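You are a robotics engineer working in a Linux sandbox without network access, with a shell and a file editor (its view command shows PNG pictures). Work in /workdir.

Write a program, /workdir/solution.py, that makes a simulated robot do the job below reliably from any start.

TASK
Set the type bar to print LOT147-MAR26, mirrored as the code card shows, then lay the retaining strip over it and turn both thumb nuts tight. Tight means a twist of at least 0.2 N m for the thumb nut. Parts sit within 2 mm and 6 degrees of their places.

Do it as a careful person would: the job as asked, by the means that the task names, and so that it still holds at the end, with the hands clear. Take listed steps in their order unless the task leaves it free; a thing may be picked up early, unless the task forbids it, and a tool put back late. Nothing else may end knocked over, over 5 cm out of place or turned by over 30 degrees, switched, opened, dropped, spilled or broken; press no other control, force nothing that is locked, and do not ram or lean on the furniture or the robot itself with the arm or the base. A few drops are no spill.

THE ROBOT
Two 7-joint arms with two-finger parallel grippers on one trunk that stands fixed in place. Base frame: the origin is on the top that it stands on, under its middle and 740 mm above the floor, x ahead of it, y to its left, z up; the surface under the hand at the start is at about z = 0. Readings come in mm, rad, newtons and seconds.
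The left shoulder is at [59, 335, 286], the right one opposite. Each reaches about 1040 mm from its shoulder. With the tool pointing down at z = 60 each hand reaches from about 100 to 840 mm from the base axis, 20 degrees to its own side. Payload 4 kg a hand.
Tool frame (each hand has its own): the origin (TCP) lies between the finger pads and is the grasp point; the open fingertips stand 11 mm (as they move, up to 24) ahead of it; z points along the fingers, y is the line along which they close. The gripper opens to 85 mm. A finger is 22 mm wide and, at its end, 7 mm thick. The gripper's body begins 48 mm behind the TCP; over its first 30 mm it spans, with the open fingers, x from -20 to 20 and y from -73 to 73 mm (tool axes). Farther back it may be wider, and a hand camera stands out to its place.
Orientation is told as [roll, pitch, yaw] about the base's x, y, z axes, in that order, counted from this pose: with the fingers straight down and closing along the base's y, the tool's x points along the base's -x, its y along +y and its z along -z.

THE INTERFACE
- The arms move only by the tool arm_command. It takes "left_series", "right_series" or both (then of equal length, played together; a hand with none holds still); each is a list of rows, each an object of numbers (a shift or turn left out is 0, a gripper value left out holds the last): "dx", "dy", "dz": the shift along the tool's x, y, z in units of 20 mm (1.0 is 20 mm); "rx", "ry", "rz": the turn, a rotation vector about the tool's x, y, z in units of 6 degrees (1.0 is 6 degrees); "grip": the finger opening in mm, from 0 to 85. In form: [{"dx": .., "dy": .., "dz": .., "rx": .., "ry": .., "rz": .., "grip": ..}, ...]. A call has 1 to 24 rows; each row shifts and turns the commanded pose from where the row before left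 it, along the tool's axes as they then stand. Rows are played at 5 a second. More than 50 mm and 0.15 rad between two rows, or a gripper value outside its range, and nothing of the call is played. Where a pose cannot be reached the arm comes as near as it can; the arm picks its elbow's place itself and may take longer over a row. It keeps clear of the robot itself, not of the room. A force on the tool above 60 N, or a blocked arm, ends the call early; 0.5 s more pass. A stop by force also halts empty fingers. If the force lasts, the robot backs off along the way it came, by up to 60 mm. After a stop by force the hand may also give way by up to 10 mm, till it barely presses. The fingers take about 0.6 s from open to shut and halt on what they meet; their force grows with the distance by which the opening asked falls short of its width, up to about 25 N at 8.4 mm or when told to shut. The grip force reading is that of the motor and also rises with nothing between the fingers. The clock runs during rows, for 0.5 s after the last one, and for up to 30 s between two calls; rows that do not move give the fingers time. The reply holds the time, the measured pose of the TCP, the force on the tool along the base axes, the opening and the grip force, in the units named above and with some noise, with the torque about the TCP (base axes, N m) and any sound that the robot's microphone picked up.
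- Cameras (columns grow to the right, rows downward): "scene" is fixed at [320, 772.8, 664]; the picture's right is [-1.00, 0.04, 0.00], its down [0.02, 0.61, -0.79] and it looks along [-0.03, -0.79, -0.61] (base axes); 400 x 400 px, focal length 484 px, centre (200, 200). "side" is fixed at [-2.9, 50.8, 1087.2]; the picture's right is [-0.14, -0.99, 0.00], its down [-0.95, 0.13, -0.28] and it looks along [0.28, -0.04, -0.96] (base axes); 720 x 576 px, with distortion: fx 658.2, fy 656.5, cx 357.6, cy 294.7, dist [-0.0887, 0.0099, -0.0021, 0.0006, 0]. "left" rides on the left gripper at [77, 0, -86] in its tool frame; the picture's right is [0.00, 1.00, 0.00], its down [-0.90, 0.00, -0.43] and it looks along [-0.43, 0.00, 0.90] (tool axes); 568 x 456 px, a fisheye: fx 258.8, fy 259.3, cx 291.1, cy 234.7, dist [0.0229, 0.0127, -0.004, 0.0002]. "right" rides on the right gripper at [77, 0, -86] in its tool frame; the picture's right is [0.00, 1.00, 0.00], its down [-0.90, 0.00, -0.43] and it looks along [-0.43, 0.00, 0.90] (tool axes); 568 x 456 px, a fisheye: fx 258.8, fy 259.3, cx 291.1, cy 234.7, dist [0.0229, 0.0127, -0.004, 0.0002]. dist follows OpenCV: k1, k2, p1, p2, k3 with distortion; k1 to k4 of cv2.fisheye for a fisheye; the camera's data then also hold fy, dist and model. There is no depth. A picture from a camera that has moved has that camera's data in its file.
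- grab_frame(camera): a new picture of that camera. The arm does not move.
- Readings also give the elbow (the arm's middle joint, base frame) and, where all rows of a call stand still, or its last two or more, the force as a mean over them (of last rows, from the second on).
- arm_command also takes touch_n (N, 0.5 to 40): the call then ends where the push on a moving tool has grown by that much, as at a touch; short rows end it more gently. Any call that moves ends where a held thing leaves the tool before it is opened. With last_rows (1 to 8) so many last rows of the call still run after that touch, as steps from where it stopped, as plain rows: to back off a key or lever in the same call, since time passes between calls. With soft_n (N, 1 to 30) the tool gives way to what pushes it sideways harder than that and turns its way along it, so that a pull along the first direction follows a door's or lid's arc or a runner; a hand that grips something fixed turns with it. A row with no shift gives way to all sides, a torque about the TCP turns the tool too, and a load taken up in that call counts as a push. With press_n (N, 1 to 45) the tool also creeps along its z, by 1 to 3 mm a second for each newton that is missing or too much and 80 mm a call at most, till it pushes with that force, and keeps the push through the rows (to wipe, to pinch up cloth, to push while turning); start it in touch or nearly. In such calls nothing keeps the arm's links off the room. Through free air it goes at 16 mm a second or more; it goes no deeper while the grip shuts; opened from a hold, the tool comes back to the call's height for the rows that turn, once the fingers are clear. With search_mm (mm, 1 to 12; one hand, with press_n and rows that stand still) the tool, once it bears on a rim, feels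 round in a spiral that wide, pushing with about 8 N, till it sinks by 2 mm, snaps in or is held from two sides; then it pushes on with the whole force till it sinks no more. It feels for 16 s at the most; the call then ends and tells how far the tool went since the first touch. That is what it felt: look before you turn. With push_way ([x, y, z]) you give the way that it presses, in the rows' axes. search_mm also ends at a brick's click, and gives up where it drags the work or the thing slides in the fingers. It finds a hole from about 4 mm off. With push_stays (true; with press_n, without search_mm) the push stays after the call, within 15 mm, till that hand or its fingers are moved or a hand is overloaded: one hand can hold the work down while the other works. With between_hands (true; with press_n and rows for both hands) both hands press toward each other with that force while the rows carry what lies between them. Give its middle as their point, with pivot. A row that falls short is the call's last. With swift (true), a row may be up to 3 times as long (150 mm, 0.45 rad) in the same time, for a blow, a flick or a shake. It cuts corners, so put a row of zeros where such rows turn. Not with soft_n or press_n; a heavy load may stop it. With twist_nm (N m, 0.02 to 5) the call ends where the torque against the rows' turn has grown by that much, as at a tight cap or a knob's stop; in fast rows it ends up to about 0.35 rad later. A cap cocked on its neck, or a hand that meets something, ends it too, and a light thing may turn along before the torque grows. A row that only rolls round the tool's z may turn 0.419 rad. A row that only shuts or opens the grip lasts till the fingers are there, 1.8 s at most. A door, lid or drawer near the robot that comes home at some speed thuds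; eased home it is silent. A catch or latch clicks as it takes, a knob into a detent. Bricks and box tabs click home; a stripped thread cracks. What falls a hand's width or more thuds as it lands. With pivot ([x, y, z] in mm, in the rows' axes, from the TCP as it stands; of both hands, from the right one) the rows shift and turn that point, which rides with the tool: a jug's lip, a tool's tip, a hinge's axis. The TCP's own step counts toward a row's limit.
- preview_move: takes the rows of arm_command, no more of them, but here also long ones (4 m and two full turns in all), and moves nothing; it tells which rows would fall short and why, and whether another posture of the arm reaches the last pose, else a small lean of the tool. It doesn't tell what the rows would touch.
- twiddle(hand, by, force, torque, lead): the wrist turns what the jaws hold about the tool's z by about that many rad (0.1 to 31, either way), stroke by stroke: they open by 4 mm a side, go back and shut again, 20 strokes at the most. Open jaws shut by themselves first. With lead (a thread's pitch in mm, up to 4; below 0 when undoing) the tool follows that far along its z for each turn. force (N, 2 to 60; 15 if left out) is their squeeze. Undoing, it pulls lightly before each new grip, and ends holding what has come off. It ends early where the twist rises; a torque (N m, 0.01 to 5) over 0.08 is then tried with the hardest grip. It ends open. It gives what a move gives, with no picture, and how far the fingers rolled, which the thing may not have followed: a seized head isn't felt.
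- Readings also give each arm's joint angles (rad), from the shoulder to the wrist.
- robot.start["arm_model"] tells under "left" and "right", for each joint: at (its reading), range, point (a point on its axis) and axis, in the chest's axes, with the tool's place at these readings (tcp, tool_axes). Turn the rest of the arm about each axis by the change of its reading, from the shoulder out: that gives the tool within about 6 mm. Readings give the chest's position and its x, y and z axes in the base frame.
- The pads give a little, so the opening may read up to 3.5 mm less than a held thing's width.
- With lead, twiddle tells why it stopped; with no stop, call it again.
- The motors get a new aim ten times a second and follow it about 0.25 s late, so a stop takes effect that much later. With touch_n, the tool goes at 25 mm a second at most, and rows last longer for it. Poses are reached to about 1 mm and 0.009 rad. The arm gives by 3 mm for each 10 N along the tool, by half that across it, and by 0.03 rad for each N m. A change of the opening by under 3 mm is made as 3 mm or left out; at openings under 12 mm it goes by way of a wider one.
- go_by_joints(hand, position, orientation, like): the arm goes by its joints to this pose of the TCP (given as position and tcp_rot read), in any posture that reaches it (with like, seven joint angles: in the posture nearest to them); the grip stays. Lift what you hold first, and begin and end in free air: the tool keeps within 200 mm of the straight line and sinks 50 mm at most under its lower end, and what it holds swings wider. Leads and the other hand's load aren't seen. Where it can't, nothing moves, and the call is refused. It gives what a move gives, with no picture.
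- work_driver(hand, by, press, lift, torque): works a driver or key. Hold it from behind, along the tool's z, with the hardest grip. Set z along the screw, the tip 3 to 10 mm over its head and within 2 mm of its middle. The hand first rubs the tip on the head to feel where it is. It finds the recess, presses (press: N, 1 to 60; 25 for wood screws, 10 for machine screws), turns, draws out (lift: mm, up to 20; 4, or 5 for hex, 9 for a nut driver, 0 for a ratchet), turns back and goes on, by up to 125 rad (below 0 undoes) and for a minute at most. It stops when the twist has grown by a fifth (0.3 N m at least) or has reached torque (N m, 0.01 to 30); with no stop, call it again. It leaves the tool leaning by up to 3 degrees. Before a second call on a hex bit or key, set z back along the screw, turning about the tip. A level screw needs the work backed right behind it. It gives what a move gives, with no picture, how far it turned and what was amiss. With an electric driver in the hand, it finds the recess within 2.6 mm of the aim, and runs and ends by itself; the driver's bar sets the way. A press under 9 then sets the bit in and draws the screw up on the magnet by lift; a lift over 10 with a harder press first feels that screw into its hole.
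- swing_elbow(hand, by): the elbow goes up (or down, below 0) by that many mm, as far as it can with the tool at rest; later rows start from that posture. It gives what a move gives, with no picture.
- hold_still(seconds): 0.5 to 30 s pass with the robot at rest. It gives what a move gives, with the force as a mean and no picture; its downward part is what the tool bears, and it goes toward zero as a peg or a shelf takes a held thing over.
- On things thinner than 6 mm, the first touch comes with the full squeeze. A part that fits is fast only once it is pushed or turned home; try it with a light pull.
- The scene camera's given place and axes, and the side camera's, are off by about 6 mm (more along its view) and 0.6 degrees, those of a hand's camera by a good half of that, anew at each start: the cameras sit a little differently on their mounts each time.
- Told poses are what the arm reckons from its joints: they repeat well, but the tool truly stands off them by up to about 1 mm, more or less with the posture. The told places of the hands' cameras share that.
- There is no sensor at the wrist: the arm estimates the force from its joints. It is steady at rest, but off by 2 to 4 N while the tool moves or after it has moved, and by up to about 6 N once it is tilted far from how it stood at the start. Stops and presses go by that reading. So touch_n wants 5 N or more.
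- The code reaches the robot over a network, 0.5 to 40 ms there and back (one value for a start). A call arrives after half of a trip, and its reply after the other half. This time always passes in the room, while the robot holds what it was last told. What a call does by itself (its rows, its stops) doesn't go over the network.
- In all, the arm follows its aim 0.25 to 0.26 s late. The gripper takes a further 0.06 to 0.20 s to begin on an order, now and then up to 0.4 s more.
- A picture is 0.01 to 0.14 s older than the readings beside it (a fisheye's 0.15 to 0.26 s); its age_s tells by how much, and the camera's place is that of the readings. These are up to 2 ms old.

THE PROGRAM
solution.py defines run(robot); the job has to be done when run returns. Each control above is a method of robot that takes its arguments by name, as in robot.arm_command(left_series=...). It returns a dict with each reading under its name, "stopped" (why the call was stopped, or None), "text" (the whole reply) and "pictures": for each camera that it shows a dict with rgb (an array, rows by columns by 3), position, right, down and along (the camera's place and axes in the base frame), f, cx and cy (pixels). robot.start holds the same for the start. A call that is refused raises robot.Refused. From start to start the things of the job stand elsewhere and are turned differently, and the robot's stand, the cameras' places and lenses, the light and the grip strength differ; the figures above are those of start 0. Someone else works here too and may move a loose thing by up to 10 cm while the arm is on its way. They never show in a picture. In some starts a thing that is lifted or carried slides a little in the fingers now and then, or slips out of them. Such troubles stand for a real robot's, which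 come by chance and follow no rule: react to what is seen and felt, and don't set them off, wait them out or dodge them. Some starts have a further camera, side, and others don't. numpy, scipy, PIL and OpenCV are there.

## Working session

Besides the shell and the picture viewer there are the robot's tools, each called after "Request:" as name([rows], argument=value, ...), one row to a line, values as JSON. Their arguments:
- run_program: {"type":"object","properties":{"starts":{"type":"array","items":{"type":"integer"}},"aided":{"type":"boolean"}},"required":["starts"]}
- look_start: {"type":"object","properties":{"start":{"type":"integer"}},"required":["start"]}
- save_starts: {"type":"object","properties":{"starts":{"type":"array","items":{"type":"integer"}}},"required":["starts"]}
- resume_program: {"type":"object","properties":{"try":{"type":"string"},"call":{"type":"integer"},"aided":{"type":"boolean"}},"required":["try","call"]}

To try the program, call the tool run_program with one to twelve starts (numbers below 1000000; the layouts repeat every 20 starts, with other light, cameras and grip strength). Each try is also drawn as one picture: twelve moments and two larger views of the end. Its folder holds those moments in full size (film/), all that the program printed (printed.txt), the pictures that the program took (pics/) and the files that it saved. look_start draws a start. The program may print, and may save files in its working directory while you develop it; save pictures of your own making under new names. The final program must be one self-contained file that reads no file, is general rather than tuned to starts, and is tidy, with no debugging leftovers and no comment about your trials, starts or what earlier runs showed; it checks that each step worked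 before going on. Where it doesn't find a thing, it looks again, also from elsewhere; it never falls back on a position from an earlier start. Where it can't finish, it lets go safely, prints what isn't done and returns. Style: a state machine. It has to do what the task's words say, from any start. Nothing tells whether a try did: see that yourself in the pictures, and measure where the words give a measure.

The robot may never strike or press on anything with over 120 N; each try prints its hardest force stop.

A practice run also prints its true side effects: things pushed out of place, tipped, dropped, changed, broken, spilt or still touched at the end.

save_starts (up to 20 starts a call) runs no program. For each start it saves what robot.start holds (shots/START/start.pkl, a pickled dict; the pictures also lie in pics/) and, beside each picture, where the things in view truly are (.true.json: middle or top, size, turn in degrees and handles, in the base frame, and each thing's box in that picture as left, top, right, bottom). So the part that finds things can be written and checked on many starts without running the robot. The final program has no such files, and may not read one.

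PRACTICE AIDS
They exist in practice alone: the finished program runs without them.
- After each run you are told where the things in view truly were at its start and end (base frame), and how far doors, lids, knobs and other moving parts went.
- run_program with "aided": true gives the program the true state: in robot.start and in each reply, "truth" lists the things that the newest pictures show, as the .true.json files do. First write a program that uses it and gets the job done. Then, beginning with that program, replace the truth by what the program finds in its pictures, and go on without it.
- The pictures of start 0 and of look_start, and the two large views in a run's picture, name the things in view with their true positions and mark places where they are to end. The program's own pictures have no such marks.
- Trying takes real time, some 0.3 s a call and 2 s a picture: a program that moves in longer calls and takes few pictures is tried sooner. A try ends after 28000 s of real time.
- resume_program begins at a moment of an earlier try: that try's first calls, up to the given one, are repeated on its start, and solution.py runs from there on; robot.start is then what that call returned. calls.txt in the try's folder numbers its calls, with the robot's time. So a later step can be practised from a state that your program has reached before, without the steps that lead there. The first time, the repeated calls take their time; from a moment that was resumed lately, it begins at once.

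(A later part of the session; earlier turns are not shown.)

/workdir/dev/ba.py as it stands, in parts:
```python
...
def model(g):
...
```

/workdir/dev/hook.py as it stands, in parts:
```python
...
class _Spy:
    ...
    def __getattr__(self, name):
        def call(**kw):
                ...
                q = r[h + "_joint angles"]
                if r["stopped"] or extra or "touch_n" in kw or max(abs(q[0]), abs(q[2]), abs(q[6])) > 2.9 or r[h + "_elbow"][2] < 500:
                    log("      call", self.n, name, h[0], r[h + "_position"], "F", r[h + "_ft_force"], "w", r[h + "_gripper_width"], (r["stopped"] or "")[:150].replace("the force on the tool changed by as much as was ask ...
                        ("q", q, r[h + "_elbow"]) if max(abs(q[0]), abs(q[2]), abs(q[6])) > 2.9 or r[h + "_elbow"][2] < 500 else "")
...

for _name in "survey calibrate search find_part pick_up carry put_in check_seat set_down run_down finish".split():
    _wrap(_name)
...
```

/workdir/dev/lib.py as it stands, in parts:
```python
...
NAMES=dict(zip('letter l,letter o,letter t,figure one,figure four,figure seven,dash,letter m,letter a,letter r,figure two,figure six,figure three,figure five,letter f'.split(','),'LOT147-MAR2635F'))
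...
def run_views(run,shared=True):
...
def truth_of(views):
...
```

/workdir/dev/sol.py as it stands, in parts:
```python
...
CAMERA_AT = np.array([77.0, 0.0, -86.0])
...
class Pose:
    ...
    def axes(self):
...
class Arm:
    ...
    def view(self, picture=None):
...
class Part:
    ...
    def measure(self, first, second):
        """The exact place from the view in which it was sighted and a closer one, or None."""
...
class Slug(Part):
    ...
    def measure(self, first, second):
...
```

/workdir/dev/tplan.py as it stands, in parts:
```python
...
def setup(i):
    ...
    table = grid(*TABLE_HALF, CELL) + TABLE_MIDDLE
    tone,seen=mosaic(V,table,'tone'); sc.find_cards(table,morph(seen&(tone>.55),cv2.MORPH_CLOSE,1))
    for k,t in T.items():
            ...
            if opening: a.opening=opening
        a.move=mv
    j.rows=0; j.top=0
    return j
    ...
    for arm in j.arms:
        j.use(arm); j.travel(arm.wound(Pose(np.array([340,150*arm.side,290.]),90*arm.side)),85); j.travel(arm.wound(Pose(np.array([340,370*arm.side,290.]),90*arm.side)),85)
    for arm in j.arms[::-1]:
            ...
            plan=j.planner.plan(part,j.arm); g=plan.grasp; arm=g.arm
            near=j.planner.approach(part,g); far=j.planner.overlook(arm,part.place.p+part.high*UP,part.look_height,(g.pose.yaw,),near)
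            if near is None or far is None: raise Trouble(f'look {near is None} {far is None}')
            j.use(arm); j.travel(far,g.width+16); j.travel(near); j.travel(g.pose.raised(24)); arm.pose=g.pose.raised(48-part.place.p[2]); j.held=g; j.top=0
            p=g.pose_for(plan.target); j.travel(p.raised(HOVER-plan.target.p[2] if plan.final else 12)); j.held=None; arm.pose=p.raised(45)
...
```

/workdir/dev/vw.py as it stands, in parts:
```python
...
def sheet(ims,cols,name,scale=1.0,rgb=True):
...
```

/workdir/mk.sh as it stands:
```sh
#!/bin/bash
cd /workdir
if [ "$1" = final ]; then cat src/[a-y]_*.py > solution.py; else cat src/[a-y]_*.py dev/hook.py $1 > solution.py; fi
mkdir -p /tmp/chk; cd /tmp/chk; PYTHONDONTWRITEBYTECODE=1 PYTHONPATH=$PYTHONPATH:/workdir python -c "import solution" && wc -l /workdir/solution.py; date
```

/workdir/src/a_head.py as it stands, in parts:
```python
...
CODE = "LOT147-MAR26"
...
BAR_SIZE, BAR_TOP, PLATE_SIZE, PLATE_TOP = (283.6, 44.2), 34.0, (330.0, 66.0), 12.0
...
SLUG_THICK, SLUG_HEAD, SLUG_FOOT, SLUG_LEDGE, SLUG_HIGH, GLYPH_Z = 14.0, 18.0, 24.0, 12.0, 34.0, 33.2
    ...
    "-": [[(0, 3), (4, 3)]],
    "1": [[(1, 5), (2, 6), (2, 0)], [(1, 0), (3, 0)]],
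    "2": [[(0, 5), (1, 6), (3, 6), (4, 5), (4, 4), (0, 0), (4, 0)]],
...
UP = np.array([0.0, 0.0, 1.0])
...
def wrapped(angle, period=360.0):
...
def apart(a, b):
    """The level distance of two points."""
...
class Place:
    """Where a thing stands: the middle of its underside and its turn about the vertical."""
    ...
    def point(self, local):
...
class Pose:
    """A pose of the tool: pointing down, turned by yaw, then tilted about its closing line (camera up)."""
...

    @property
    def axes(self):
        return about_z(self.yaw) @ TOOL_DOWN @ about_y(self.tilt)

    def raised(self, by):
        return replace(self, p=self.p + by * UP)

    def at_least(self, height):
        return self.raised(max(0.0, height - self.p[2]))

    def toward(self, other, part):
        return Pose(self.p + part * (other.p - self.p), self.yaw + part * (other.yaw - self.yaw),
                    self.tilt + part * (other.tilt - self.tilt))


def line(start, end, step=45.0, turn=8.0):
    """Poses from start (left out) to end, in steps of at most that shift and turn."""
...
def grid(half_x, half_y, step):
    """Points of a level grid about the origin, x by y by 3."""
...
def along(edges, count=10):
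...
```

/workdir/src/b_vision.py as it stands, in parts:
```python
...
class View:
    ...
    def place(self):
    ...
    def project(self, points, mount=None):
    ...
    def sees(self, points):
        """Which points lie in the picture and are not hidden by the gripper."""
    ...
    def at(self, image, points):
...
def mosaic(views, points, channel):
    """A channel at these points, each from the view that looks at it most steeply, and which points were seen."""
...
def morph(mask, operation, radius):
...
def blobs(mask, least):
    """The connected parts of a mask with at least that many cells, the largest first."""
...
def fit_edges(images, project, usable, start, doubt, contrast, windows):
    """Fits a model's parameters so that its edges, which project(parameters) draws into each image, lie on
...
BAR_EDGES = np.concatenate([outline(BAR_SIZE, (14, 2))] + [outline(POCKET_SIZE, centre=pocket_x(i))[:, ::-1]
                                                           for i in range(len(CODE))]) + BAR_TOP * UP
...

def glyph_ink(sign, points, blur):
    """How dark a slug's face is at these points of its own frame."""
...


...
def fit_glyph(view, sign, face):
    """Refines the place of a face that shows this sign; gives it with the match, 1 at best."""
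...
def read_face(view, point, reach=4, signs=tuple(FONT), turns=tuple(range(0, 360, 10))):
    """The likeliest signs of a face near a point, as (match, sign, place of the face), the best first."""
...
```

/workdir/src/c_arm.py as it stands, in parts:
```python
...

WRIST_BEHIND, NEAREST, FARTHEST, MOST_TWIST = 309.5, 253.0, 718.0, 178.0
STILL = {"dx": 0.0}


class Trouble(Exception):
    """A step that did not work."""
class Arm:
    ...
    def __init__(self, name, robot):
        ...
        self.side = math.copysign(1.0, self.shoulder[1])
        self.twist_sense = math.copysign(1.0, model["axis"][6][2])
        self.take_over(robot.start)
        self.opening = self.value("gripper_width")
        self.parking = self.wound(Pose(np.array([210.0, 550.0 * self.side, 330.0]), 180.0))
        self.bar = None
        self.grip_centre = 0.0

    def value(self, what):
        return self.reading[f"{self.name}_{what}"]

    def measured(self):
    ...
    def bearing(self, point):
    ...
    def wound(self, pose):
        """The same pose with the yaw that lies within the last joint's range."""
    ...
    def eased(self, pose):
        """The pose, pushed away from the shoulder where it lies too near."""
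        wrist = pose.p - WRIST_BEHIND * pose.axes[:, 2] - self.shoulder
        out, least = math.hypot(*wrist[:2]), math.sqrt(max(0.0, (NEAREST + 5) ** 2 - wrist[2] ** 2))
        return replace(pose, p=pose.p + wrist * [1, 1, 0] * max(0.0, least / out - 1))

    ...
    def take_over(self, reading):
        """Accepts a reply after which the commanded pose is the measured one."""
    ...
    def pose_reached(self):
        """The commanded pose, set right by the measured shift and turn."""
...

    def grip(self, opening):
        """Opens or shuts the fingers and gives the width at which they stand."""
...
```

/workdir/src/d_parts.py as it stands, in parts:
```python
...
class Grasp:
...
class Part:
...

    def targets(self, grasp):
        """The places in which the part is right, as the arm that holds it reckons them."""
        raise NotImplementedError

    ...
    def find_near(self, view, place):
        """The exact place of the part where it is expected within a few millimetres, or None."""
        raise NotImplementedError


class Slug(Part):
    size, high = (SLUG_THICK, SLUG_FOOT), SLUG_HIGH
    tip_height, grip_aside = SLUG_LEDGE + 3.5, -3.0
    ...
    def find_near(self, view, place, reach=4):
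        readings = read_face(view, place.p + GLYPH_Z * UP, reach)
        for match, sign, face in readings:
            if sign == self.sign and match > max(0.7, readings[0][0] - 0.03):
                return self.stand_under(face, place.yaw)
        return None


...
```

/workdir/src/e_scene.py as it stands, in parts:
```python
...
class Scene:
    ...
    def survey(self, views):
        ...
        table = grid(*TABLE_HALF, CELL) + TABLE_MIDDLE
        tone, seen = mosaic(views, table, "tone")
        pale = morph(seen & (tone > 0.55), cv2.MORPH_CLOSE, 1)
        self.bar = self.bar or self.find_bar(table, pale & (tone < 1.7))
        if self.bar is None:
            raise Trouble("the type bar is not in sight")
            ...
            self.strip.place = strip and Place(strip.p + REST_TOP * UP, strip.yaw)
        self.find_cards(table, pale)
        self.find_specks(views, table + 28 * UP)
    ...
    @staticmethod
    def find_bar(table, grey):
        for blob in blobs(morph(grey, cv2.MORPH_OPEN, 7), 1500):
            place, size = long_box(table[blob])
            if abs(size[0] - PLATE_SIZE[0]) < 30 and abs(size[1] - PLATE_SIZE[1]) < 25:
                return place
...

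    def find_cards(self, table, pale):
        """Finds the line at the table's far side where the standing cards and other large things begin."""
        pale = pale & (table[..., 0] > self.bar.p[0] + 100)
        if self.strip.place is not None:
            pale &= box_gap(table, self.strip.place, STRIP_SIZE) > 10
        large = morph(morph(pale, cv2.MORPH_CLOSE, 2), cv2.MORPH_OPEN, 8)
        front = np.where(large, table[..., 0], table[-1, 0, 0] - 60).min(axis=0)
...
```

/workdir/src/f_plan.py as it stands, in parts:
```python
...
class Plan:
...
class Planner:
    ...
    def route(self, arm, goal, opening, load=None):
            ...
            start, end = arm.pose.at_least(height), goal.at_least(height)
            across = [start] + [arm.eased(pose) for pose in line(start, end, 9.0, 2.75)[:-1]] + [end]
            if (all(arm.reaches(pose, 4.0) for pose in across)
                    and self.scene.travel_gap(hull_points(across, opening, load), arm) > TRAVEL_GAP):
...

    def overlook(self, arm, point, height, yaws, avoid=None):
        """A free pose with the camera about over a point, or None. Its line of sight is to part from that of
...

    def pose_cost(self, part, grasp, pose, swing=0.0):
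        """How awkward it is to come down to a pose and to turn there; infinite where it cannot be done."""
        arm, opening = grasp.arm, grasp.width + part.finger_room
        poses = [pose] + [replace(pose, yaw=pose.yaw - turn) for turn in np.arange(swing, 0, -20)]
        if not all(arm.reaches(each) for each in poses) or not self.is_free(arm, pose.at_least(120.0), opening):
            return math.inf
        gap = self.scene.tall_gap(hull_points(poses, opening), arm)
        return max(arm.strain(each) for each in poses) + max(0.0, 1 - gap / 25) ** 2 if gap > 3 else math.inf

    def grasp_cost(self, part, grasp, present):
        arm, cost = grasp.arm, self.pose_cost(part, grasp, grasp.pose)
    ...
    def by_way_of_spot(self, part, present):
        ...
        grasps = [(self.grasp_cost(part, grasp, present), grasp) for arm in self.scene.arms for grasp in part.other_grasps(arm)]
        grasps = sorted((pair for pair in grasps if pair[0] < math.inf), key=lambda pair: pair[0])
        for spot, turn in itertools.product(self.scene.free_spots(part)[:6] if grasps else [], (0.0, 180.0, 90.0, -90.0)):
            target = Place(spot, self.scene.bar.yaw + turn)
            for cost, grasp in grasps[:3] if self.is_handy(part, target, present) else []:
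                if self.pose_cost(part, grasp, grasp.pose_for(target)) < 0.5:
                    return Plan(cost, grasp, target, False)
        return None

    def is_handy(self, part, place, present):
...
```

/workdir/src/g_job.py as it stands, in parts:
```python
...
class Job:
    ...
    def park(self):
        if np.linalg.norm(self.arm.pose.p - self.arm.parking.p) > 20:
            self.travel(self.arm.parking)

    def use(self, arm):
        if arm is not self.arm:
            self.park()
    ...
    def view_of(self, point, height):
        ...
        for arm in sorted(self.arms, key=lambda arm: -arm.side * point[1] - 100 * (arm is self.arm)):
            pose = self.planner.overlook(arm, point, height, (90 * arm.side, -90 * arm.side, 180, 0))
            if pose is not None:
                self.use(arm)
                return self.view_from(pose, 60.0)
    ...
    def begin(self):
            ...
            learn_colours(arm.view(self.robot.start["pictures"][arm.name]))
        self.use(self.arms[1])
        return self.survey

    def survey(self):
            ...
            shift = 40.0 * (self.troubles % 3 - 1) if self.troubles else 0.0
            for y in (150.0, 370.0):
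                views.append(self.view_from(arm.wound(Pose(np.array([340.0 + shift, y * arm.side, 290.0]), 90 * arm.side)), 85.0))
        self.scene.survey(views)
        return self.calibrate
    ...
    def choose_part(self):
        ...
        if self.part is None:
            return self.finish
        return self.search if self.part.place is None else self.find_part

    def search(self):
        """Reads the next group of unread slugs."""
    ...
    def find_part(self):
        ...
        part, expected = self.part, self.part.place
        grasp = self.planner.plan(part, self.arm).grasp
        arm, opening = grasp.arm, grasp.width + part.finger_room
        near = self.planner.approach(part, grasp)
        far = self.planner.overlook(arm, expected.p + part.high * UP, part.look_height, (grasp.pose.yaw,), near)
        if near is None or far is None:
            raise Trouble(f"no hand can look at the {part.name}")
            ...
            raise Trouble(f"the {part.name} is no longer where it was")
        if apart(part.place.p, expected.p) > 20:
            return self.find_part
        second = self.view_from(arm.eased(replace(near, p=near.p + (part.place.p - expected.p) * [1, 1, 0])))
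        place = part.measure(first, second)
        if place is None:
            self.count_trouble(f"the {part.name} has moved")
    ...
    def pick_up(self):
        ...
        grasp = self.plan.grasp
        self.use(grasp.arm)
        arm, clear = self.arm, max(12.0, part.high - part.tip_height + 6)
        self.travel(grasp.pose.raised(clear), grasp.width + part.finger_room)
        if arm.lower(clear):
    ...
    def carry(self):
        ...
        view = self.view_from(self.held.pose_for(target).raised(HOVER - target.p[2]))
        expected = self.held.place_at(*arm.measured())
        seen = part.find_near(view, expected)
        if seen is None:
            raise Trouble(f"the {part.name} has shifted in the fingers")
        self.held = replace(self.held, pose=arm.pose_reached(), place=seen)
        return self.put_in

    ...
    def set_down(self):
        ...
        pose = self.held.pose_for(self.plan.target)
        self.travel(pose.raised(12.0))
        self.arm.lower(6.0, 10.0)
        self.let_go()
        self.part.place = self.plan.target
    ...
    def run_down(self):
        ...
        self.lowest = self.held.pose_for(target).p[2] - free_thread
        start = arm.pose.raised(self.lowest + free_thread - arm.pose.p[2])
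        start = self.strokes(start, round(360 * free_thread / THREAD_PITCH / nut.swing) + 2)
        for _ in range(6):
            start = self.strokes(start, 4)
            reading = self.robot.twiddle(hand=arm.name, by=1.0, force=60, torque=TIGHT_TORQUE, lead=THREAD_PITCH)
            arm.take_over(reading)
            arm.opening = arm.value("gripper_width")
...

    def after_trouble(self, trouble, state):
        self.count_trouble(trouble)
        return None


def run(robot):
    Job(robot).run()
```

View /workdir/v/a.png

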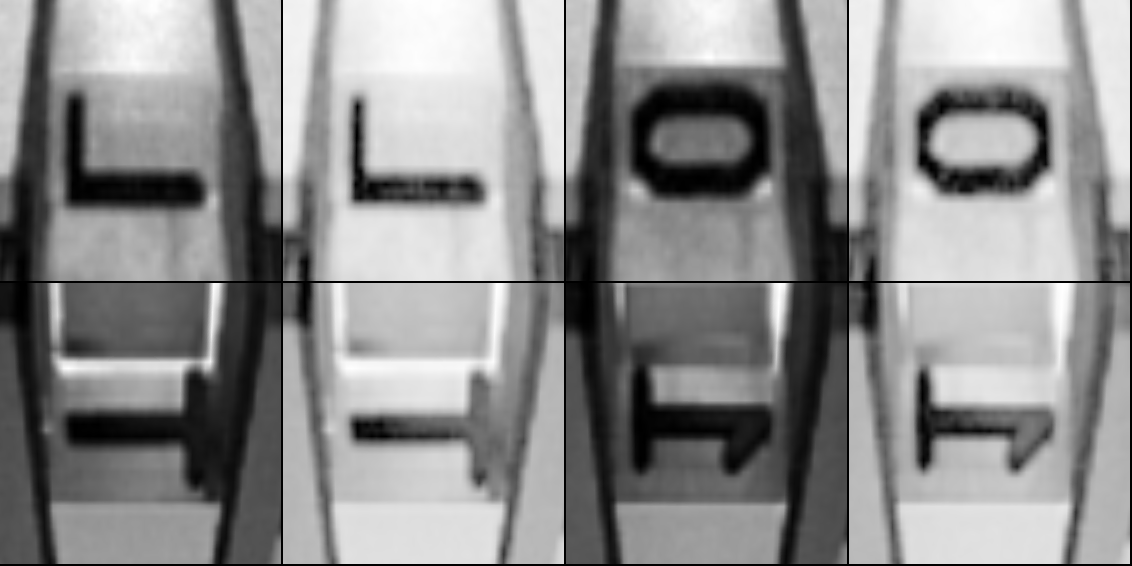

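```bash
cd /workdir; python - <<'E'
p='/workdir/src/a_head.py'; s=open(p).read()
s=s.replace('"1": [[(1, 5), (2, 6), (2, 0)], [(1, 0), (3, 0)]]','"1": [[(0.5, 4.5), (2, 6), (2, 0)], [(0, 0), (4, 0)]]')
open(p,'w').write(s)
p='/workdir/src/b_vision.py'; s=open(p).read()
s=s.replace('''def glyph_ink(''','''def fit_bar(view, bar, filled):
    """The bar's place as it shows in one view, in which that many of its pockets are filled or hidden."""
    points = along(np.concatenate([BAR_EDGES[:-4 * len(CODE)], BAR_EDGES[len(BAR_EDGES) - 4 * max(0, len(CODE) - filled):]]))

    def placed(x):
        return Place(bar.point([x[0], x[1], 0]), bar.yaw + x[2])

    x, share = fit_edges([view.light], lambda x: [view.project(placed(x).point(points))], view.sees(bar.point(points)).all(axis=1),
                         np.zeros(3), np.array([0.3, 1.0, 0.2]), 2.5, (3, 2, 1.2))
    return placed(x) if share > 0.5 else bar


def glyph_ink(''')
open(p,'w').write(s)
E
cat > dev/t6.py <<'E'
from lib import *
V=run_views('013_start42',False)
T=truth_of(V[:16]); ims={}
for k,t in T.items():
    if 'slug' not in k: continue
    sign=NAMES[k[:-5]]; p=np.array(t['centre'])+[0,0,16.2]
    vs=[v for v in V[14:] if v.sees(p) and any(u['name']==k and u['centre']==t['centre'] for u in v.truth)]
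    if not vs: continue
    v=min(vs,key=lambda v:apart(v.place,p)/(v.place[2]-p[2]))
    f,sc=fit_glyph(v,sign,Place(p,t['yaw'])); P=f.point(grid(9,11,0.1))
    im=v.at(v.light,P); im=np.dstack([im/im.max()*255]*3); ink=glyph_ink(sign,grid(9,11,0.1),0.35)
    im[np.abs(ink-.5)<.04]=(255,0,0); ims[sign]=im.transpose(1,0,2)[::-1]
    print(sign,round(sc,3),[(r[1],round(r[0],2)) for r in read_face(v,p)[:2]],end='; ')
sheet(list(ims.values()),8,'a.png')
print()
bars={'left':Place(np.array([264.4, -50.34, 0.0]),-90.04),'right':Place(np.array([264.86, -50.28, 0.0]),-90.0)}
for i,k in ((18,0),(19,0),(22,1),(23,1),(26,2),(27,2),(30,3)):
    v=V[i]; b=fit_bar(v,bars[v.arm],k+2); print(i,v.arm,v.tag,(b.p-bars[v.arm].p).round(2),round(b.yaw,2))
E
cd dev; python t6.py
```

```text
L 0.951 [('L', np.float64(0.95)), ('-', np.float64(0.69))]; O 0.964 [('O', np.float64(0.96)), ('5', np.float64(0.75))]; T 0.965 [('T', np.float64(0.96)), ('1', np.float64(0.87))]; 1 0.945 [('1', np.float64(0.95)), ('T', np.float64(0.87))]; 4 0.947 [('4', np.float64(0.95)), ('A', np.float64(0.86))]; 7 0.975 [('7', np.float64(0.97)), ('-', np.float64(0.88))]; - 0.943 [('-', np.float64(0.94)), ('T', np.float64(0.77))]; M 0.886 [('M', np.float64(0.89)), ('R', np.float64(0.54))]; A 0.95 [('A', np.float64(0.95)), ('4', np.float64(0.89))]; R 0.947 [('R', np.float64(0.95)), ('4', np.float64(0.67))]; 2 0.95 [('2', np.float64(0.95)), ('1', np.float64(0.78))]; 6 0.954 [('6', np.float64(0.95)), ('5', np.float64(0.68))]; F 0.893 [('F', np.float64(0.89)), ('R', np.float64(0.65))]; 3 0.96 [('3', np.float64(0.96)), ('5', np.float64(0.71))]; 
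18 right carry:slug L [-0.09  0.18  0.  ] -90.01
19 right check_seat:slug L [-0.5   0.19  0.  ] -89.96
22 right carry:slug O [-0.25  0.09  0.  ] -90.04
23 right check_seat:slug O [-0.76  0.15  0.  ] -89.99
26 left carry:slug T [0.01 0.13 0.  ] -90.0
27 left check_seat:slug T [0.07 0.4  0.  ] -90.03
30 left carry:slug 1 [ 0.03 -0.03  0.  ] -90.0
```

View /workdir/v/a.png

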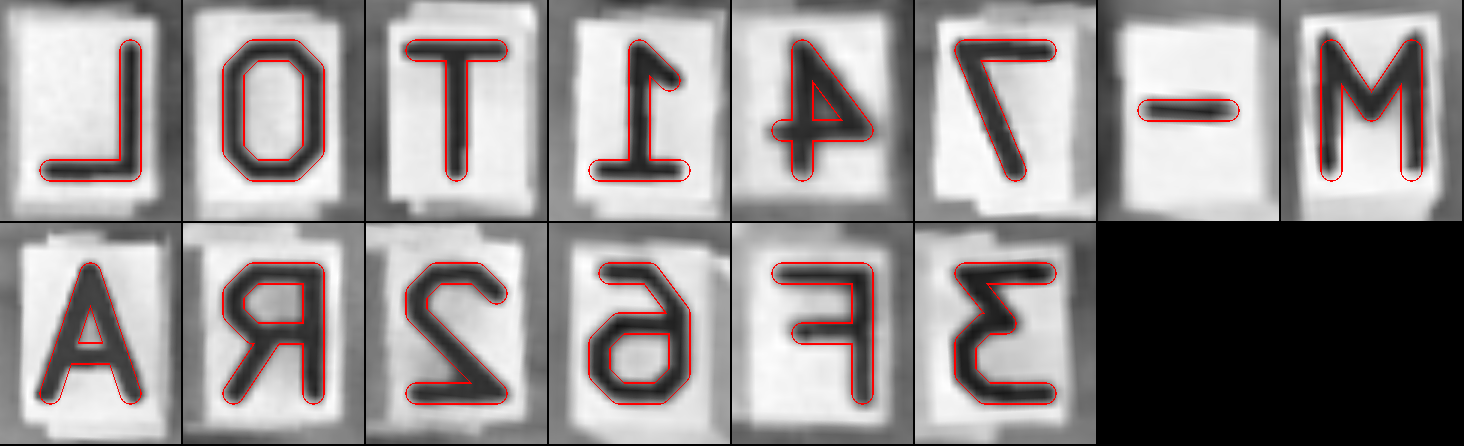

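```bash
cd /workdir; python - <<'E'
def sub(p,*pairs):
    p='/workdir/src/'+p; s=open(p).read()
    for a,b in zip(pairs[::2],pairs[1::2]):
        assert s.count(a)==1,(s.count(a),a)
        s=s.replace(a,b)
    open(p,'w').write(s)
open('/workdir/dev/ed.py','w').write('''def sub(p,*pairs):
    p='/workdir/src/'+p; s=open(p).read()
    for a,b in zip(pairs[::2],pairs[1::2]):
        assert s.count(a)==1,(s.count(a),a)
        s=s.replace(a,b)
    open(p,'w').write(s)
''')
sub('a_head.py','[(0, 0), (4, 0)]],\n    "2"','[(0.3, 0), (3.7, 0)]],\n    "2"')
sub('c_arm.py',
'WRIST_BEHIND, NEAREST, FARTHEST, MOST_TWIST = 309.5, 253.0, 718.0, 178.0\n',
'WRIST_BEHIND, NEAREST, FARTHEST, MOST_TWIST = 309.5, 253.0, 718.0, 178.0\nFOREARM, HIGHEST_ELBOW = 315.0, (44.0, 418.0)\n',
'''        """The pose, pushed away from the shoulder where it lies too near."""
''','''        """The pose, pushed away from the shoulder where the wrist is too near or the upper arm would stand upright."""
''',
'''        return replace(pose, p=pose.p + wrist''','''        if wrist[2] > HIGHEST_ELBOW[1] - FOREARM:
            least = max(least, HIGHEST_ELBOW[0] + math.sqrt(FOREARM ** 2 - min(0.0, wrist[2] - HIGHEST_ELBOW[1]) ** 2))
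        return replace(pose, p=pose.p + wrist''',
'np.array([210.0, 550.0 * self.side, 330.0])','np.array([390.0, 520.0 * self.side, 330.0])',
'''        self.twist_sense = math.copysign(1.0, model["axis"][6][2])
''','''        self.swing_sense, self.twist_sense = (math.copysign(1.0, model["axis"][joint][2]) for joint in (0, 6))
''',
'''    def grip(self, opening):''','''    @property
    def is_bent_back(self):
        """Whether the shoulder is turned half round, which leaves it little room to swing."""
        return self.value("joint angles")[1] < -0.08

    def straighten(self):
        swing, twist = math.radians(self.bearing(self.pose.p)), math.radians(self.twist(self.pose))
        like = [self.swing_sense * swing, 0.2, 0.0, 1.7, 0.0, 1.25, self.twist_sense * twist]
        self.take_over(self.robot.go_by_joints(hand=self.name, position=self.value("position"),
                                               orientation=self.value("tcp_rot"), like=like))

    def grip(self, opening):''',
'''        self.grip_centre = 0.0
''','''        self.grip_centres = []
''',
'''    def value(self, what):''','''    @property
    def grip_centre(self):
        """Where the fingers meet along their closing line, as the camera tells it."""
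        return float(np.median(self.grip_centres)) if self.grip_centres else 0.0

    def value(self, what):''')
sub('f_plan.py',
'''            across = [start] + [arm.eased(pose) for pose in line(start, end, 9.0, 2.75)[:-1]] + [end]
''','''            across = [start, *line(start, arm.eased(start), 9.0), *map(arm.eased, line(start, end, 9.0, 2.75)),
                      *line(arm.eased(end), end, 9.0)]
''',
'''        for cost, grasp in grasps[:3] if self.is_handy(part, target, present) else []:
                if self.pose_cost(part, grasp, grasp.pose_for(target)) < 0.5:
                    return Plan(cost, grasp, target, False)
        return None
'''.join(['    ','']) if False else '''        grasps = sorted((pair for pair in grasps if pair[0] < math.inf), key=lambda pair: pair[0])
        for spot, turn in itertools.product(self.scene.free_spots(part)[:6] if grasps else [], (0.0, 180.0, 90.0, -90.0)):
            target = Place(spot, self.scene.bar.yaw + turn)
            for cost, grasp in grasps[:3] if self.is_handy(part, target, present) else []:
                if self.pose_cost(part, grasp, grasp.pose_for(target)) < 0.5:
                    return Plan(cost, grasp, target, False)
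        return None
''','''        best = sorted((pair for pair in grasps if pair[0] < math.inf), key=lambda pair: pair[0])[:3]
        return self.to_spot(part, [grasp for _, grasp in best], present) if best else None

    def to_spot(self, part, grasps, present):
        """A plan with one of these grasps for the nearest free spot at which the part is handy, or None."""
        for spot, turn in itertools.product(self.scene.free_spots(part)[:6], (0.0, 180.0, 90.0, -90.0)):
            target = Place(spot, self.scene.bar.yaw + turn)
            for grasp in grasps if self.is_handy(part, target, present) else []:
                if self.pose_cost(part, grasp, grasp.pose_for(target)) < 0.5:
                    return Plan(0.0, grasp, target, False)
        return None
''')
sub('e_scene.py',
'''        self.bar = self.bar or self.find_bar(table, pale & (tone < 1.7))
''','''        self.bar = self.bar or self.find_bar(views, table + 18 * UP)
''',
'''    def find_bar(table, grey):
        for blob in blobs(morph(grey, cv2.MORPH_OPEN, 7), 1500):
''','''    def find_bar(views, table):
        tone, seen = mosaic(views, table, "tone")
        grey = morph(seen & (tone > 0.55) & (tone < 1.7), cv2.MORPH_CLOSE, 1)
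        for blob in blobs(morph(grey, cv2.MORPH_OPEN, 7), 1500):
''',
'''        tone, seen = mosaic(views, table, "tone")
        pale = morph(seen & (tone > 0.55), cv2.MORPH_CLOSE, 1)
''','',
'self.find_cards(table, pale)','self.find_cards(views, table)',
'''    def find_cards(self, table, pale):''','''    def find_cards(self, views, table):''',
'''        pale = pale & (table[..., 0] > self.bar.p[0] + 100)
''','''        tone, seen = mosaic(views, table, "tone")
        pale = seen & (tone > 0.55) & (table[..., 0] > self.bar.p[0] + 100)
''',
'morph(morph(pale, cv2.MORPH_CLOSE, 2), cv2.MORPH_OPEN, 8)','morph(morph(pale, cv2.MORPH_CLOSE, 3), cv2.MORPH_OPEN, 8)',
'abs(size[0] - PLATE_SIZE[0]) < 30 and abs(size[1] - PLATE_SIZE[1]) < 25','abs(size[0] - PLATE_SIZE[0]) < 40 and abs(size[1] - PLATE_SIZE[1]) < 25')
sub('d_parts.py',
'''    def targets(self, grasp):
        """The places in which the part is right, as the arm that holds it reckons them."""
''','''    def targets(self, grasp):
        """The places in which the part is right, as the arm that holds it reckons them."""
''',
'''        """The exact place of the part where it is expected within a few millimetres, or None."""
        raise NotImplementedError
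''','''        """The exact place of the part where it is expected within a few millimetres, or None."""
        raise NotImplementedError

    def find_in_hand(self, view, place, arm):
        return self.find_near(view, place)
''',
'''        readings = read_face(view, place.p + GLYPH_Z * UP, reach)
        for match, sign, face in readings:
            if sign == self.sign and match > max(0.7, readings[0][0] - 0.03):
                return self.stand_under(face, place.yaw)
        return None
''','''        match, _, face = read_face(view, place.p + GLYPH_Z * UP, reach, [self.sign], place.yaw + np.arange(-10, 11, 10))[0]
        return self.stand_under(face, place.yaw) if match > 0.76 else None

    def find_in_hand(self, view, place, arm):
        """The fingers set the slug's turn and, always alike, its place along their closing line."""
        seen = self.find_near(view, place)
        if seen is None or abs(wrapped(seen.yaw - place.yaw)) > 8:
            return None
        aside = (seen.p - view.tcp) @ view.tool[:, 1]
        arm.grip_centres.append(aside)
        return Place(seen.p + (arm.grip_centre - aside) * view.tool[:, 1], place.yaw)
''')
sub('g_job.py',
'''            self.travel(self.arm.parking)
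''','''            self.travel(self.arm.parking)
        if self.arm.is_bent_back:
            self.arm.straighten()
''',
'''        self.use(self.arms[1])
''','''        self.use(self.arms[1])
        self.park()
''',
'''            for y in (150.0, 370.0):
                views.append(self.view_from(arm.wound(Pose(np.array([340.0 + shift, y * arm.side, 290.0]), 90 * arm.side)), 85.0))
''','''            for y in (150.0 + shift, 380.0 + shift):
                pose = arm.wound(Pose(np.array([340.0, y * arm.side, 290.0]), 90 * arm.side))
                views.append(self.view_from(arm.eased(pose), 85.0))
''',
'''            return self.finish
        return self.search''','''            return self.finish
        if self.arm.is_bent_back:
            self.park()
        return self.search''',
'''        expected = self.held.place_at(*arm.measured())
        seen = part.find_near(view, expected)
        if seen is None:
            raise Trouble(f"the {part.name} has shifted in the fingers")
        self.held = replace(self.held, pose=arm.pose_reached(), place=seen)
''','''        seen = part.find_in_hand(view, self.held.place_at(*arm.measured()), arm)
        if seen is None:
            raise Trouble(f"the {part.name} has shifted in the fingers")
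        self.held = replace(self.held, pose=arm.pose_reached(), place=seen)
        if isinstance(part, Slug):
            shift = fit_bar(view, arm.bar, CODE.index(part.sign) + 2).p - arm.bar.p
            self.plan = replace(self.plan, target=Place(target.p + shift, target.yaw))
''',
'''        start = arm.pose.raised(self.lowest + free_thread - arm.pose.p[2])
''','''        start = arm.pose.raised(self.lowest + free_thread - arm.pose.p[2])
        self.held = None
''',
'''                self.strokes(start, 4)
                self.let_go()
''','''                self.strokes(start, 4)
                arm.move(line(arm.pose, arm.pose.raised(35.0), 15.0))
''',
'''        self.travel(pose.raised(12.0))
        self.arm.lower(6.0, 10.0)
''','''        self.travel(pose.raised(16.0))
        self.arm.lower(10.0, 10.0)
''',
'''    def after_trouble(self, trouble, state):
        self.count_trouble(trouble)
        return None
''','''    def after_trouble(self, trouble, state):
        self.count_trouble(trouble)
        if state == self.finish:
            return None
        return self.recover if self.troubles <= MOST_TROUBLES else self.finish

    def recover(self):
        """Stands down what the hand still holds; else frees the hand and looks over the table anew."""
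        arm = self.arm
        if self.held is not None and abs(arm.grip(0.0) - self.held.width) < 4:
            arm.go(arm.pose.raised(max(0.0, HOVER - self.held.place_at(*arm.measured()).p[2])), step=15.0)
            self.plan = self.planner.to_spot(self.part, [self.held], arm)
            if self.plan is None:
                raise Trouble(f"there is no free spot for the {self.part.name}")
            return self.set_down
        self.held = None
        arm.grip(min(85.0, max(arm.opening, arm.value("gripper_width") + 12)))
        arm.go(arm.pose.at_least(100.0), step=15.0)
        return self.survey
''')
E
sed -i 's/for _name in "survey calibrate/for _name in "recover survey calibrate/' dev/hook.py
python - <<'E'
p='/workdir/dev/tplan.py'; s=open(p).read()
s=s.replace("tone,seen=mosaic(V,table,'tone'); sc.find_cards(table,morph(seen&(tone>.55),cv2.MORPH_CLOSE,1))","sc.find_cards(V,table)").replace("        a.move=mv\n","        a.move=mv; a.straighten=lambda:None\n")
s=s.replace("j.use(arm); j.travel(arm.wound(Pose(np.array([340,150*arm.side,290.]),90*arm.side)),85); j.travel(arm.wound(Pose(np.array([340,370*arm.side,290.]),90*arm.side)),85)","j.use(arm); j.park(); j.travel(arm.eased(arm.wound(Pose(np.array([340,150*arm.side,290.]),90*arm.side))),85); j.travel(arm.eased(arm.wound(Pose(np.array([340,380*arm.side,290.]),90*arm.side))),85)")
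open(p,'w').write(s)
p='/workdir/dev/hook.py'; s=open(p).read()
s=s.replace('''(r["stopped"] or "")[:150].replace(''','''(r["stopped"] or "").replace(''').replace('''if r["stopped"] or extra or "touch_n" in kw or''','''if r["stopped"] or extra or name == "go_by_joints" or''')
open(p,'w').write(s)
E
./mk.sh; cd dev; python tplan.py | grep '!!\|CAL\|Err'; python t5.py | cut -c1-150
```

```text
1562 /workdir/solution.py
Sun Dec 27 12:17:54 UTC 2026
0 1s 891 L:l-17>-20 O:l-19>-21 T:l103>-22 1:l-72>-23 !!slug 4:look True False 7:l-94>-25 -:l-93>-26 M:l-85>-27 A:l-97>-29 R:r-104>22 2:l-13>148c1.1 6:l-87>-34 ret:l-45>-25 rig:l-102>16 lef:l-9>-2
1 2s 1050 L:r-42>-124c1.1 O:r-27>-89t-15* O:r-105>-127 T:l105>-23 1:l-71>-24 4:r-26>-135 7:l-90>-25 -:l-89>-26 M:l-83>-27 A:l-91>-28 R:r-35>62t-15* R:r75>35 !!slug 2:look True False 6:l-83>-32 ret:l-42>-25 rig:r72>67t-15* rig:l-4>15 lef:l-8>1
5 2s 999 L:r61>57t-15* L:l-24>-17 !!slug O:look True False T:l138>-18c1.0 1:l-45>-18 !!slug 4:look True False 7:r18>35 -:r31>33 M:l-56>-21 A:r24>29 R:r-108>28 2:l140>-24c1.0 6:l-56>-25 ret:l-38>-20 rig:l-26>19 lef:l-26>8
14 2s 860 L:l-10>-18 O:l-12>-19 T:l129>-20 1:l-52>-20 !!slug 4:look True False 7:l-64>-22 -:l-66>-23 M:l-62>-24 A:l-65>-25 R:l-9>154c1.0 2:l-6>153c1.2 6:l-61>-29 ret:l-41>-22 rig:l-28>18 lef:l64>37t-15* lef:l16>4
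15 1s 936 L:r2>-21t-15* L:r62>39 O:l-23>-19 T:l119>-20 1:l-60>-20 !!slug 4:look True False 7:l-76>-22 -:l-78>-23 M:l-72>-24 A:l-78>-25 R:l-20>154c1.1 2:l-17>153c1.2 6:l-72>-29 ret:l-41>-22 rig:l33>18 lef:l-109>4
20 12.0s bar [5.  1.2] -90.0 strip [-2.9  1.2] -91.0 nuts [3.0, 3.0] specks 15 4.7 [np.float32(1.1), np.float32(1.02), np.float32(0.55), np.float32(0.
21 12.2s bar [-1.2 -5. ] -90.7 strip [-2.5 -5. ] -90.0 nuts [9.0, 7.1] specks 15 7.5 [np.float32(1.1), np.float32(0.93), np.float32(0.37), np.float32(
22 11.9s bar [ 3.8 -1.2] -90.0 strip [-1.2  0. ] -90.0 nuts [3.2, 5.1] specks 18 5.0 [np.float32(1.45), np.float32(1.38), np.float32(0.41), np.float32
23 11.4s bar [-0.5  1.3] -90.7 strip [-1.2 -1.2] -90.0 nuts [4.1, 7.8] specks 15 7.9 [np.float32(1.01), np.float32(0.82), np.float32(0.52), np.float32
24 11.5s bar [1.9 0.1] -92.1 strip [2.5 0. ] -90.0 nuts [4.7, 3.0] specks 16 3.6 [np.float32(0.84), np.float32(0.83), np.float32(0.29), np.float32(0.2
25 10.8s bar [ 1.7 -2.4] -92.8 strip [-0.6 -1.2] -91.3 nuts [2.5, 4.9] specks 15 9.1 [np.float32(0.94), np.float32(0.65), np.float32(0.63), np.float32
26 10.3s bar [ 1.6 -3.6] -92.4 strip [-0.9 -3.7] -91.3 nuts [3.9, 4.6] specks 17 5.8 [np.float32(1.01), np.float32(1.01), np.float32(0.43), np.float32
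27 10.5s bar [-0.6 -0. ] -89.3 strip [-0.  -1.3] -90.0 nuts [0.7, 1.0] specks 17 4.7 [np.float32(0.98), np.float32(0.91), np.float32(0.4), np.float32(
28 9.8s bar [ 1.7 -2.5] -90.7 strip [ 0. -5.] -90.0 nuts [6.3, 2.1] specks 17 6.7 [np.float32(1.25), np.float32(1.25), np.float32(0.44), np.float32(0.
29 10.3s bar [1.2 0. ] -90.0 strip [-0.7 -2.4] -89.2 nuts [4.9, 2.2] specks 16 5.7 [np.float32(1.09), np.float32(0.75), np.float32(0.37), np.float32(0
```

```bash
cd /workdir/dev; python - <<'E'
from ed import sub
s=open('/workdir/src/f_plan.py').read()
a=s.index('    def overlook('); b=s.index('    def pose_cost(')
s=s[:a]+'''    def overlooks(self, arm, point, height, yaws):
        """Free poses with the camera about over a point, the best first."""
        for rise, behind, yaw, aside in itertools.product((0, 40, 90), (10, -30, 50, 90), yaws, (0, -60, 60)):
            shift = Pose(point, yaw).axes @ [behind - CAMERA_AT[0], aside, 0]
            pose = arm.wound(Pose((point + shift) * [1, 1, 0] + (height + rise) * UP, yaw))
            if self.is_free(arm, pose):
                yield pose

    def first_look(self, part, grasp):
        yaws = grasp.pose.yaw + np.array([0.0, 90.0, -90.0])
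        for pose in self.overlooks(grasp.arm, part.place.p, part.look_height, yaws):
            return pose
        raise Trouble(f"no hand can look at the {part.name}")

    def second_look(self, part, grasp, first):
        """A pose, over the grasp where that can be, from which the camera sees the part at another angle."""
        def slope(camera):
            ray = camera - part.place.p - part.high * UP
            return ray / ray[2]

        arm, yaws = grasp.arm, grasp.arm.pose.yaw + np.array([0.0, 90.0, -90.0])
        over = [] if grasp.pose.tilt else [grasp.pose.at_least(height) for height in (75.0, 95.0, 120.0)]
        for pose in itertools.chain(over, self.overlooks(arm, part.place.p, 95.0, yaws)):
            if (self.is_free(arm, pose, grasp.width + part.finger_room)
                    and apart(slope(pose.p + pose.axes @ CAMERA_AT), slope(first.place)) > 0.3):
                return pose
        raise Trouble(f"no hand can look at the {part.name}")

'''+s[b:]
open('/workdir/src/f_plan.py','w').write(s)
sub('g_job.py',
'''            pose = self.planner.overlook(arm, point, height, (90 * arm.side, -90 * arm.side, 180, 0))
            if pose is not None:
''','''            for pose in self.planner.overlooks(arm, point, height, (90 * arm.side, 180, -90 * arm.side, 0)):
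''',
'''        arm, opening = grasp.arm, grasp.width + part.finger_room
        near = self.planner.approach(part, grasp)
        far = self.planner.overlook(arm, expected.p + part.high * UP, part.look_height, (grasp.pose.yaw,), near)
        if near is None or far is None:
            raise Trouble(f"no hand can look at the {part.name}")
        self.use(arm)
        first = self.view_from(far, opening)
''','''        self.use(grasp.arm)
        first = self.view_from(self.planner.first_look(part, grasp), grasp.width + part.finger_room)
''',
'''        if apart(part.place.p, expected.p) > 20:
            return self.find_part
        second = self.view_from(arm.eased(replace(near, p=near.p + (part.place.p - expected.p) * [1, 1, 0])))
        place = part.measure(first, second)
''','''        grasp = self.planner.plan(part, self.arm).grasp
        if apart(part.place.p, expected.p) > 30 or grasp.arm is not self.arm:
            return self.find_part
        place = part.measure(first, self.view_from(self.planner.second_look(part, grasp, first)))
''')
p='/workdir/dev/tplan.py'; s=open(p).read()
a=s.index("            near=j.planner.approach"); b=s.index("j.travel(g.pose.raised(24))")
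s=s[:a]+"            j.use(arm); far=j.planner.first_look(part,g); j.travel(far,g.width+16); near=j.planner.second_look(part,g,types.SimpleNamespace(place=far.p+far.axes@CAMERA_AT)); j.travel(near); "+s[b:]
open(p,'w').write(s)
E
python tplan.py | grep '!!\|CAL\|Err'; ../mk.sh
```

```text
1560 /workdir/solution.py
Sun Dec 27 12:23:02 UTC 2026
```

Request:
run_program(starts=[42,41,43,48], aided=true)

```text
start 42: the program ran to its end; ended at 981 s after 411 calls; force stops 0; side effects: none; picture: runs/014_start42/film.png
truly, at the start (base frame, mm): letter l slug middle [432.0, -302.0, 21.0], turned -91.0 degrees; letter o slug middle [374.0, -298.0, 21.0], turned -98.0 degrees; letter t slug middle [332.0, 203.0, 21.0], turned 89.0 degrees; figure one slug middle [388.0, 157.0, 21.0], turned -91.0 degrees; figure four slug middle [368.0, -386.0, 21.0], turned -96.0 degrees; figure seven slug middle [334.0, 247.0, 21.0], turned -96.0 degrees; dash slug middle [394.0, 289.0, 21.0], turned -87.0 degrees; letter m slug middle [390.0, 201.0, 21.0], turned -96.0 degrees; letter a slug middle [336.0, 291.0, 21.0], turned -89.0 degrees; letter r slug middle [434.0, -258.0, 21.0], turned 91.0 degrees; figure two slug middle [377.0, -254.0, 21.0], turned 89.0 degrees; figure six slug middle [392.0, 245.0, 21.0], turned -89.0 degrees; retaining strip middle [445.0, -50.0, 16.0], turned -90.0 degrees; thumb nut middle [185.0, -247.0, 6.0], turned -26.0 degrees; thumb nut middle [250.0, -268.0, 6.0], turned 138.0 degrees; code card middle [614.0, 154.0, 133.0], turned -85.0 degrees
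truly, at the end (base frame, mm): letter l slug middle [265.0, -143.0, 39.0], turned -90.0 degrees; letter o slug middle [265.0, -126.0, 39.0], turned -90.0 degrees; letter t slug middle [265.0, -109.0, 39.0], turned -90.0 degrees; figure one slug middle [265.0, -93.0, 39.0], turned -90.0 degrees; figure four slug middle [265.0, -76.0, 39.0], turned -90.0 degrees; figure seven slug middle [265.0, -59.0, 39.0], turned -89.0 degrees; dash slug middle [265.0, -41.0, 39.0], turned -90.0 degrees; letter m slug middle [265.0, -25.0, 39.0], turned -90.0 degrees; letter a slug middle [265.0, -8.0, 39.0], turned -90.0 degrees; letter r slug middle [265.0, 9.0, 39.0], turned -90.0 degrees; figure two slug middle [265.0, 26.0, 39.0], turned -90.0 degrees; figure six slug middle [265.0, 43.0, 39.0], turned -90.0 degrees; retaining strip middle [265.0, -50.0, 38.0], turned -90.0 degrees; thumb nut middle [265.0, 74.0, 48.0], turned -48.0 degrees; thumb nut middle [265.0, -174.0, 48.0], turned 152.0 degrees; figure five slug middle [429.0, -345.0, 21.0], turned -98.0 degrees
Done: the type is set and clamped.

start 41: the program ran to its end; ended at 815 s after 407 calls; force stops 0; side effects: none; picture: runs/014_start41/film.png
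truly, at the start (base frame, mm): letter l slug middle [305.0, -383.0, 21.0], turned -54.0 degrees; letter o slug middle [256.0, -415.0, 21.0], turned -61.0 degrees; letter t slug middle [316.0, 184.0, 21.0], turned 75.0 degrees; figure one slug middle [359.0, 126.0, 21.0], turned -105.0 degrees; figure four slug middle [305.0, -489.0, 21.0], turned -59.0 degrees; figure seven slug middle [328.0, 227.0, 21.0], turned -110.0 degrees; dash slug middle [396.0, 253.0, 21.0], turned -101.0 degrees; letter m slug middle [371.0, 168.0, 21.0], turned -110.0 degrees; letter a slug middle [340.0, 269.0, 21.0], turned -103.0 degrees; letter r slug middle [281.0, -347.0, 21.0], turned 128.0 degrees; figure two slug middle [232.0, -378.0, 21.0], turned 126.0 degrees; figure six slug middle [384.0, 210.0, 21.0], turned -103.0 degrees; retaining strip middle [445.0, -100.0, 16.0], turned -90.0 degrees; thumb nut middle [484.0, -277.0, 6.0], turned 149.0 degrees; thumb nut middle [378.0, -79.0, 6.0], turned -16.0 degrees; type leaflet middle [676.0, -364.0, 133.0], turned -100.0 degrees
truly, at the end (base frame, mm): letter l slug middle [265.0, -194.0, 39.0], turned -90.0 degrees; letter o slug middle [265.0, -177.0, 39.0], turned -90.0 degrees; letter t slug middle [265.0, -159.0, 39.0], turned -90.0 degrees; figure one slug middle [265.0, -143.0, 39.0], turned -89.0 degrees; figure four slug middle [265.0, -126.0, 39.0], turned -91.0 degrees; figure seven slug middle [265.0, -108.0, 39.0], turned -90.0 degrees; dash slug middle [265.0, -92.0, 39.0], turned -90.0 degrees; letter m slug middle [265.0, -74.0, 39.0], turned -90.0 degrees; letter a slug middle [265.0, -57.0, 39.0], turned -90.0 degrees; letter r slug middle [365.0, -250.0, 17.0], turned -90.0 degrees; figure two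 slug middle [232.0, -378.0, 21.0], turned 126.0 degrees; figure six slug middle [384.0, 210.0, 21.0], turned -103.0 degrees; retaining strip middle [445.0, -100.0, 16.0], turned -90.0 degrees; thumb nut middle [484.0, -277.0, 6.0], turned 149.0 degrees; thumb nut middle [378.0, -79.0, 6.0], turned -16.0 degrees; figure five slug middle [329.0, -420.0, 21.0], turned -61.0 degrees
the slug R is no longer where it was
the slug R is no longer where it was
the slug R is no longer where it was
the slug R is no longer where it was
the slug R is no longer where it was
the slug R is no longer where it was
the slug R is no longer where it was
the slug R is not in sight
the slug R is no longer where it was
Not done: slug R, slug 2, slug 6, retaining strip, right thumb nut, left thumb nut

start 43: the program ran to its end; ended at 917 s after 435 calls; force stops 0; side effects: none; picture: runs/014_start43/film.png
truly, at the start (base frame, mm): letter l slug middle [287.0, -282.0, 21.0], turned -69.0 degrees; letter o slug middle [232.0, -300.0, 21.0], turned -76.0 degrees; letter t slug middle [345.0, 188.0, 21.0], turned 115.0 degrees; figure one slug middle [416.0, 171.0, 21.0], turned -65.0 degrees; figure four slug middle [260.0, -383.0, 21.0], turned -74.0 degrees; figure seven slug middle [327.0, 228.0, 21.0], turned -70.0 degrees; dash slug middle [363.0, 292.0, 21.0], turned -61.0 degrees; letter m slug middle [398.0, 211.0, 21.0], turned -70.0 degrees; letter a slug middle [310.0, 268.0, 21.0], turned -63.0 degrees; letter r slug middle [273.0, -240.0, 21.0], turned 113.0 degrees; figure two slug middle [218.0, -258.0, 21.0], turned 111.0 degrees; figure six slug middle [380.0, 251.0, 21.0], turned -63.0 degrees; retaining strip middle [395.0, -50.0, 16.0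], turned -90.0 degrees; thumb nut middle [150.0, 49.0, 6.0], turned 151.0 degrees; thumb nut middle [293.0, -76.0, 6.0], turned -159.0 degrees; type leaflet middle [561.0, -271.0, 133.0], turned -92.0 degrees
truly, at the end (base frame, mm): letter l slug middle [215.0, -143.0, 39.0], turned -90.0 degrees; letter o slug middle [215.0, -126.0, 39.0], turned -91.0 degrees; letter t slug middle [215.0, -110.0, 39.0], turned -90.0 degrees; figure one slug middle [215.0, -93.0, 39.0], turned -90.0 degrees; figure four slug middle [215.0, -76.0, 39.0], turned -90.0 degrees; figure seven slug middle [215.0, -58.0, 39.0], turned -90.0 degrees; dash slug middle [215.0, -41.0, 39.0], turned -90.0 degrees; letter m slug middle [215.0, -24.0, 39.0], turned -90.0 degrees; letter a slug middle [215.0, -7.0, 39.0], turned -90.0 degrees; letter r slug middle [215.0, 10.0, 39.0], turned -90.0 degrees; figure two slug middle [215.0, 27.0, 39.0], turned -90.0 degrees; figure six slug middle [215.0, 44.0, 39.0], turned -90.0 degrees; retaining strip middle [215.0, -50.0, 38.0], turned -90.0 degrees; thumb nut middle [215.0, 74.0, 48.0], turned 120.0 degrees; thumb nut middle [215.0, -174.0, 48.0], turned 169.0 degrees; figure five slug middle [301.0, -323.0, 21.0], turned -76.0 degrees
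the retaining strip did not go in
the fingers did not close on the left thumb nut
Done: the type is set and clamped.

start 48: the program ran to its end; ended at 981 s after 466 calls; force stops 0; side effects: none; picture: runs/014_start48/film.png
truly, at the start (base frame, mm): letter l slug middle [413.0, -370.0, 21.0], turned -84.0 degrees; letter o slug middle [355.0, -373.0, 21.0], turned -91.0 degrees; letter t slug middle [297.0, 140.0, 21.0], turned 79.0 degrees; figure one slug middle [345.0, 85.0, 21.0], turned -101.0 degrees; figure four slug middle [360.0, -461.0, 21.0], turned -89.0 degrees; figure seven slug middle [307.0, 183.0, 21.0], turned -106.0 degrees; dash slug middle [373.0, 214.0, 21.0], turned -97.0 degrees; letter m slug middle [354.0, 128.0, 21.0], turned -106.0 degrees; letter a slug middle [316.0, 226.0, 21.0], turned -99.0 degrees; letter r slug middle [411.0, -326.0, 21.0], turned 98.0 degrees; figure two slug middle [353.0, -329.0, 21.0], turned 96.0 degrees; figure six slug middle [363.0, 171.0, 21.0], turned -99.0 degrees; retaining strip middle [445.0, -100.0, 16.0], turned -90.0 degrees; thumb nut middle [377.0, -14.0, 6.0], turned -122.0 degrees; thumb nut middle [225.0, -339.0, 6.0], turned 21.0 degrees; code card middle [671.0, 76.0, 133.0], turned -90.0 degrees
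truly, at the end (base frame, mm): letter l slug middle [265.0, -193.0, 39.0], turned -90.0 degrees; letter o slug middle [265.0, -177.0, 39.0], turned -90.0 degrees; letter t slug middle [265.0, -160.0, 39.0], turned -90.0 degrees; figure one slug middle [265.0, -143.0, 39.0], turned -90.0 degrees; figure four slug middle [265.0, -126.0, 39.0], turned -90.0 degrees; figure seven slug middle [265.0, -108.0, 39.0], turned -91.0 degrees; dash slug middle [265.0, -92.0, 39.0], turned -90.0 degrees; letter m slug middle [265.0, -74.0, 39.0], turned -90.0 degrees; letter a slug middle [265.0, -58.0, 39.0], turned -90.0 degrees; letter r slug middle [265.0, -41.0, 39.0], turned -90.0 degrees; figure two slug middle [265.0, -24.0, 39.0], turned -90.0 degrees; figure six slug middle [265.0, -7.0, 39.0], turned -90.0 degrees; retaining strip middle [265.0, -100.0, 38.0], turned -90.0 degrees; thumb nut middle [265.0, 24.0, 48.0], turned -143.0 degrees; thumb nut middle [265.0, -224.0, 48.0], turned -2.0 degrees; letter f slug middle [357.0, -417.0, 21.0], turned -86.0 degrees
the retaining strip did not go in
the retaining strip did not go in
the retaining strip did not go in
the retaining strip did not go in
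the retaining strip did not go in
Done: the type is set and clamped.
```

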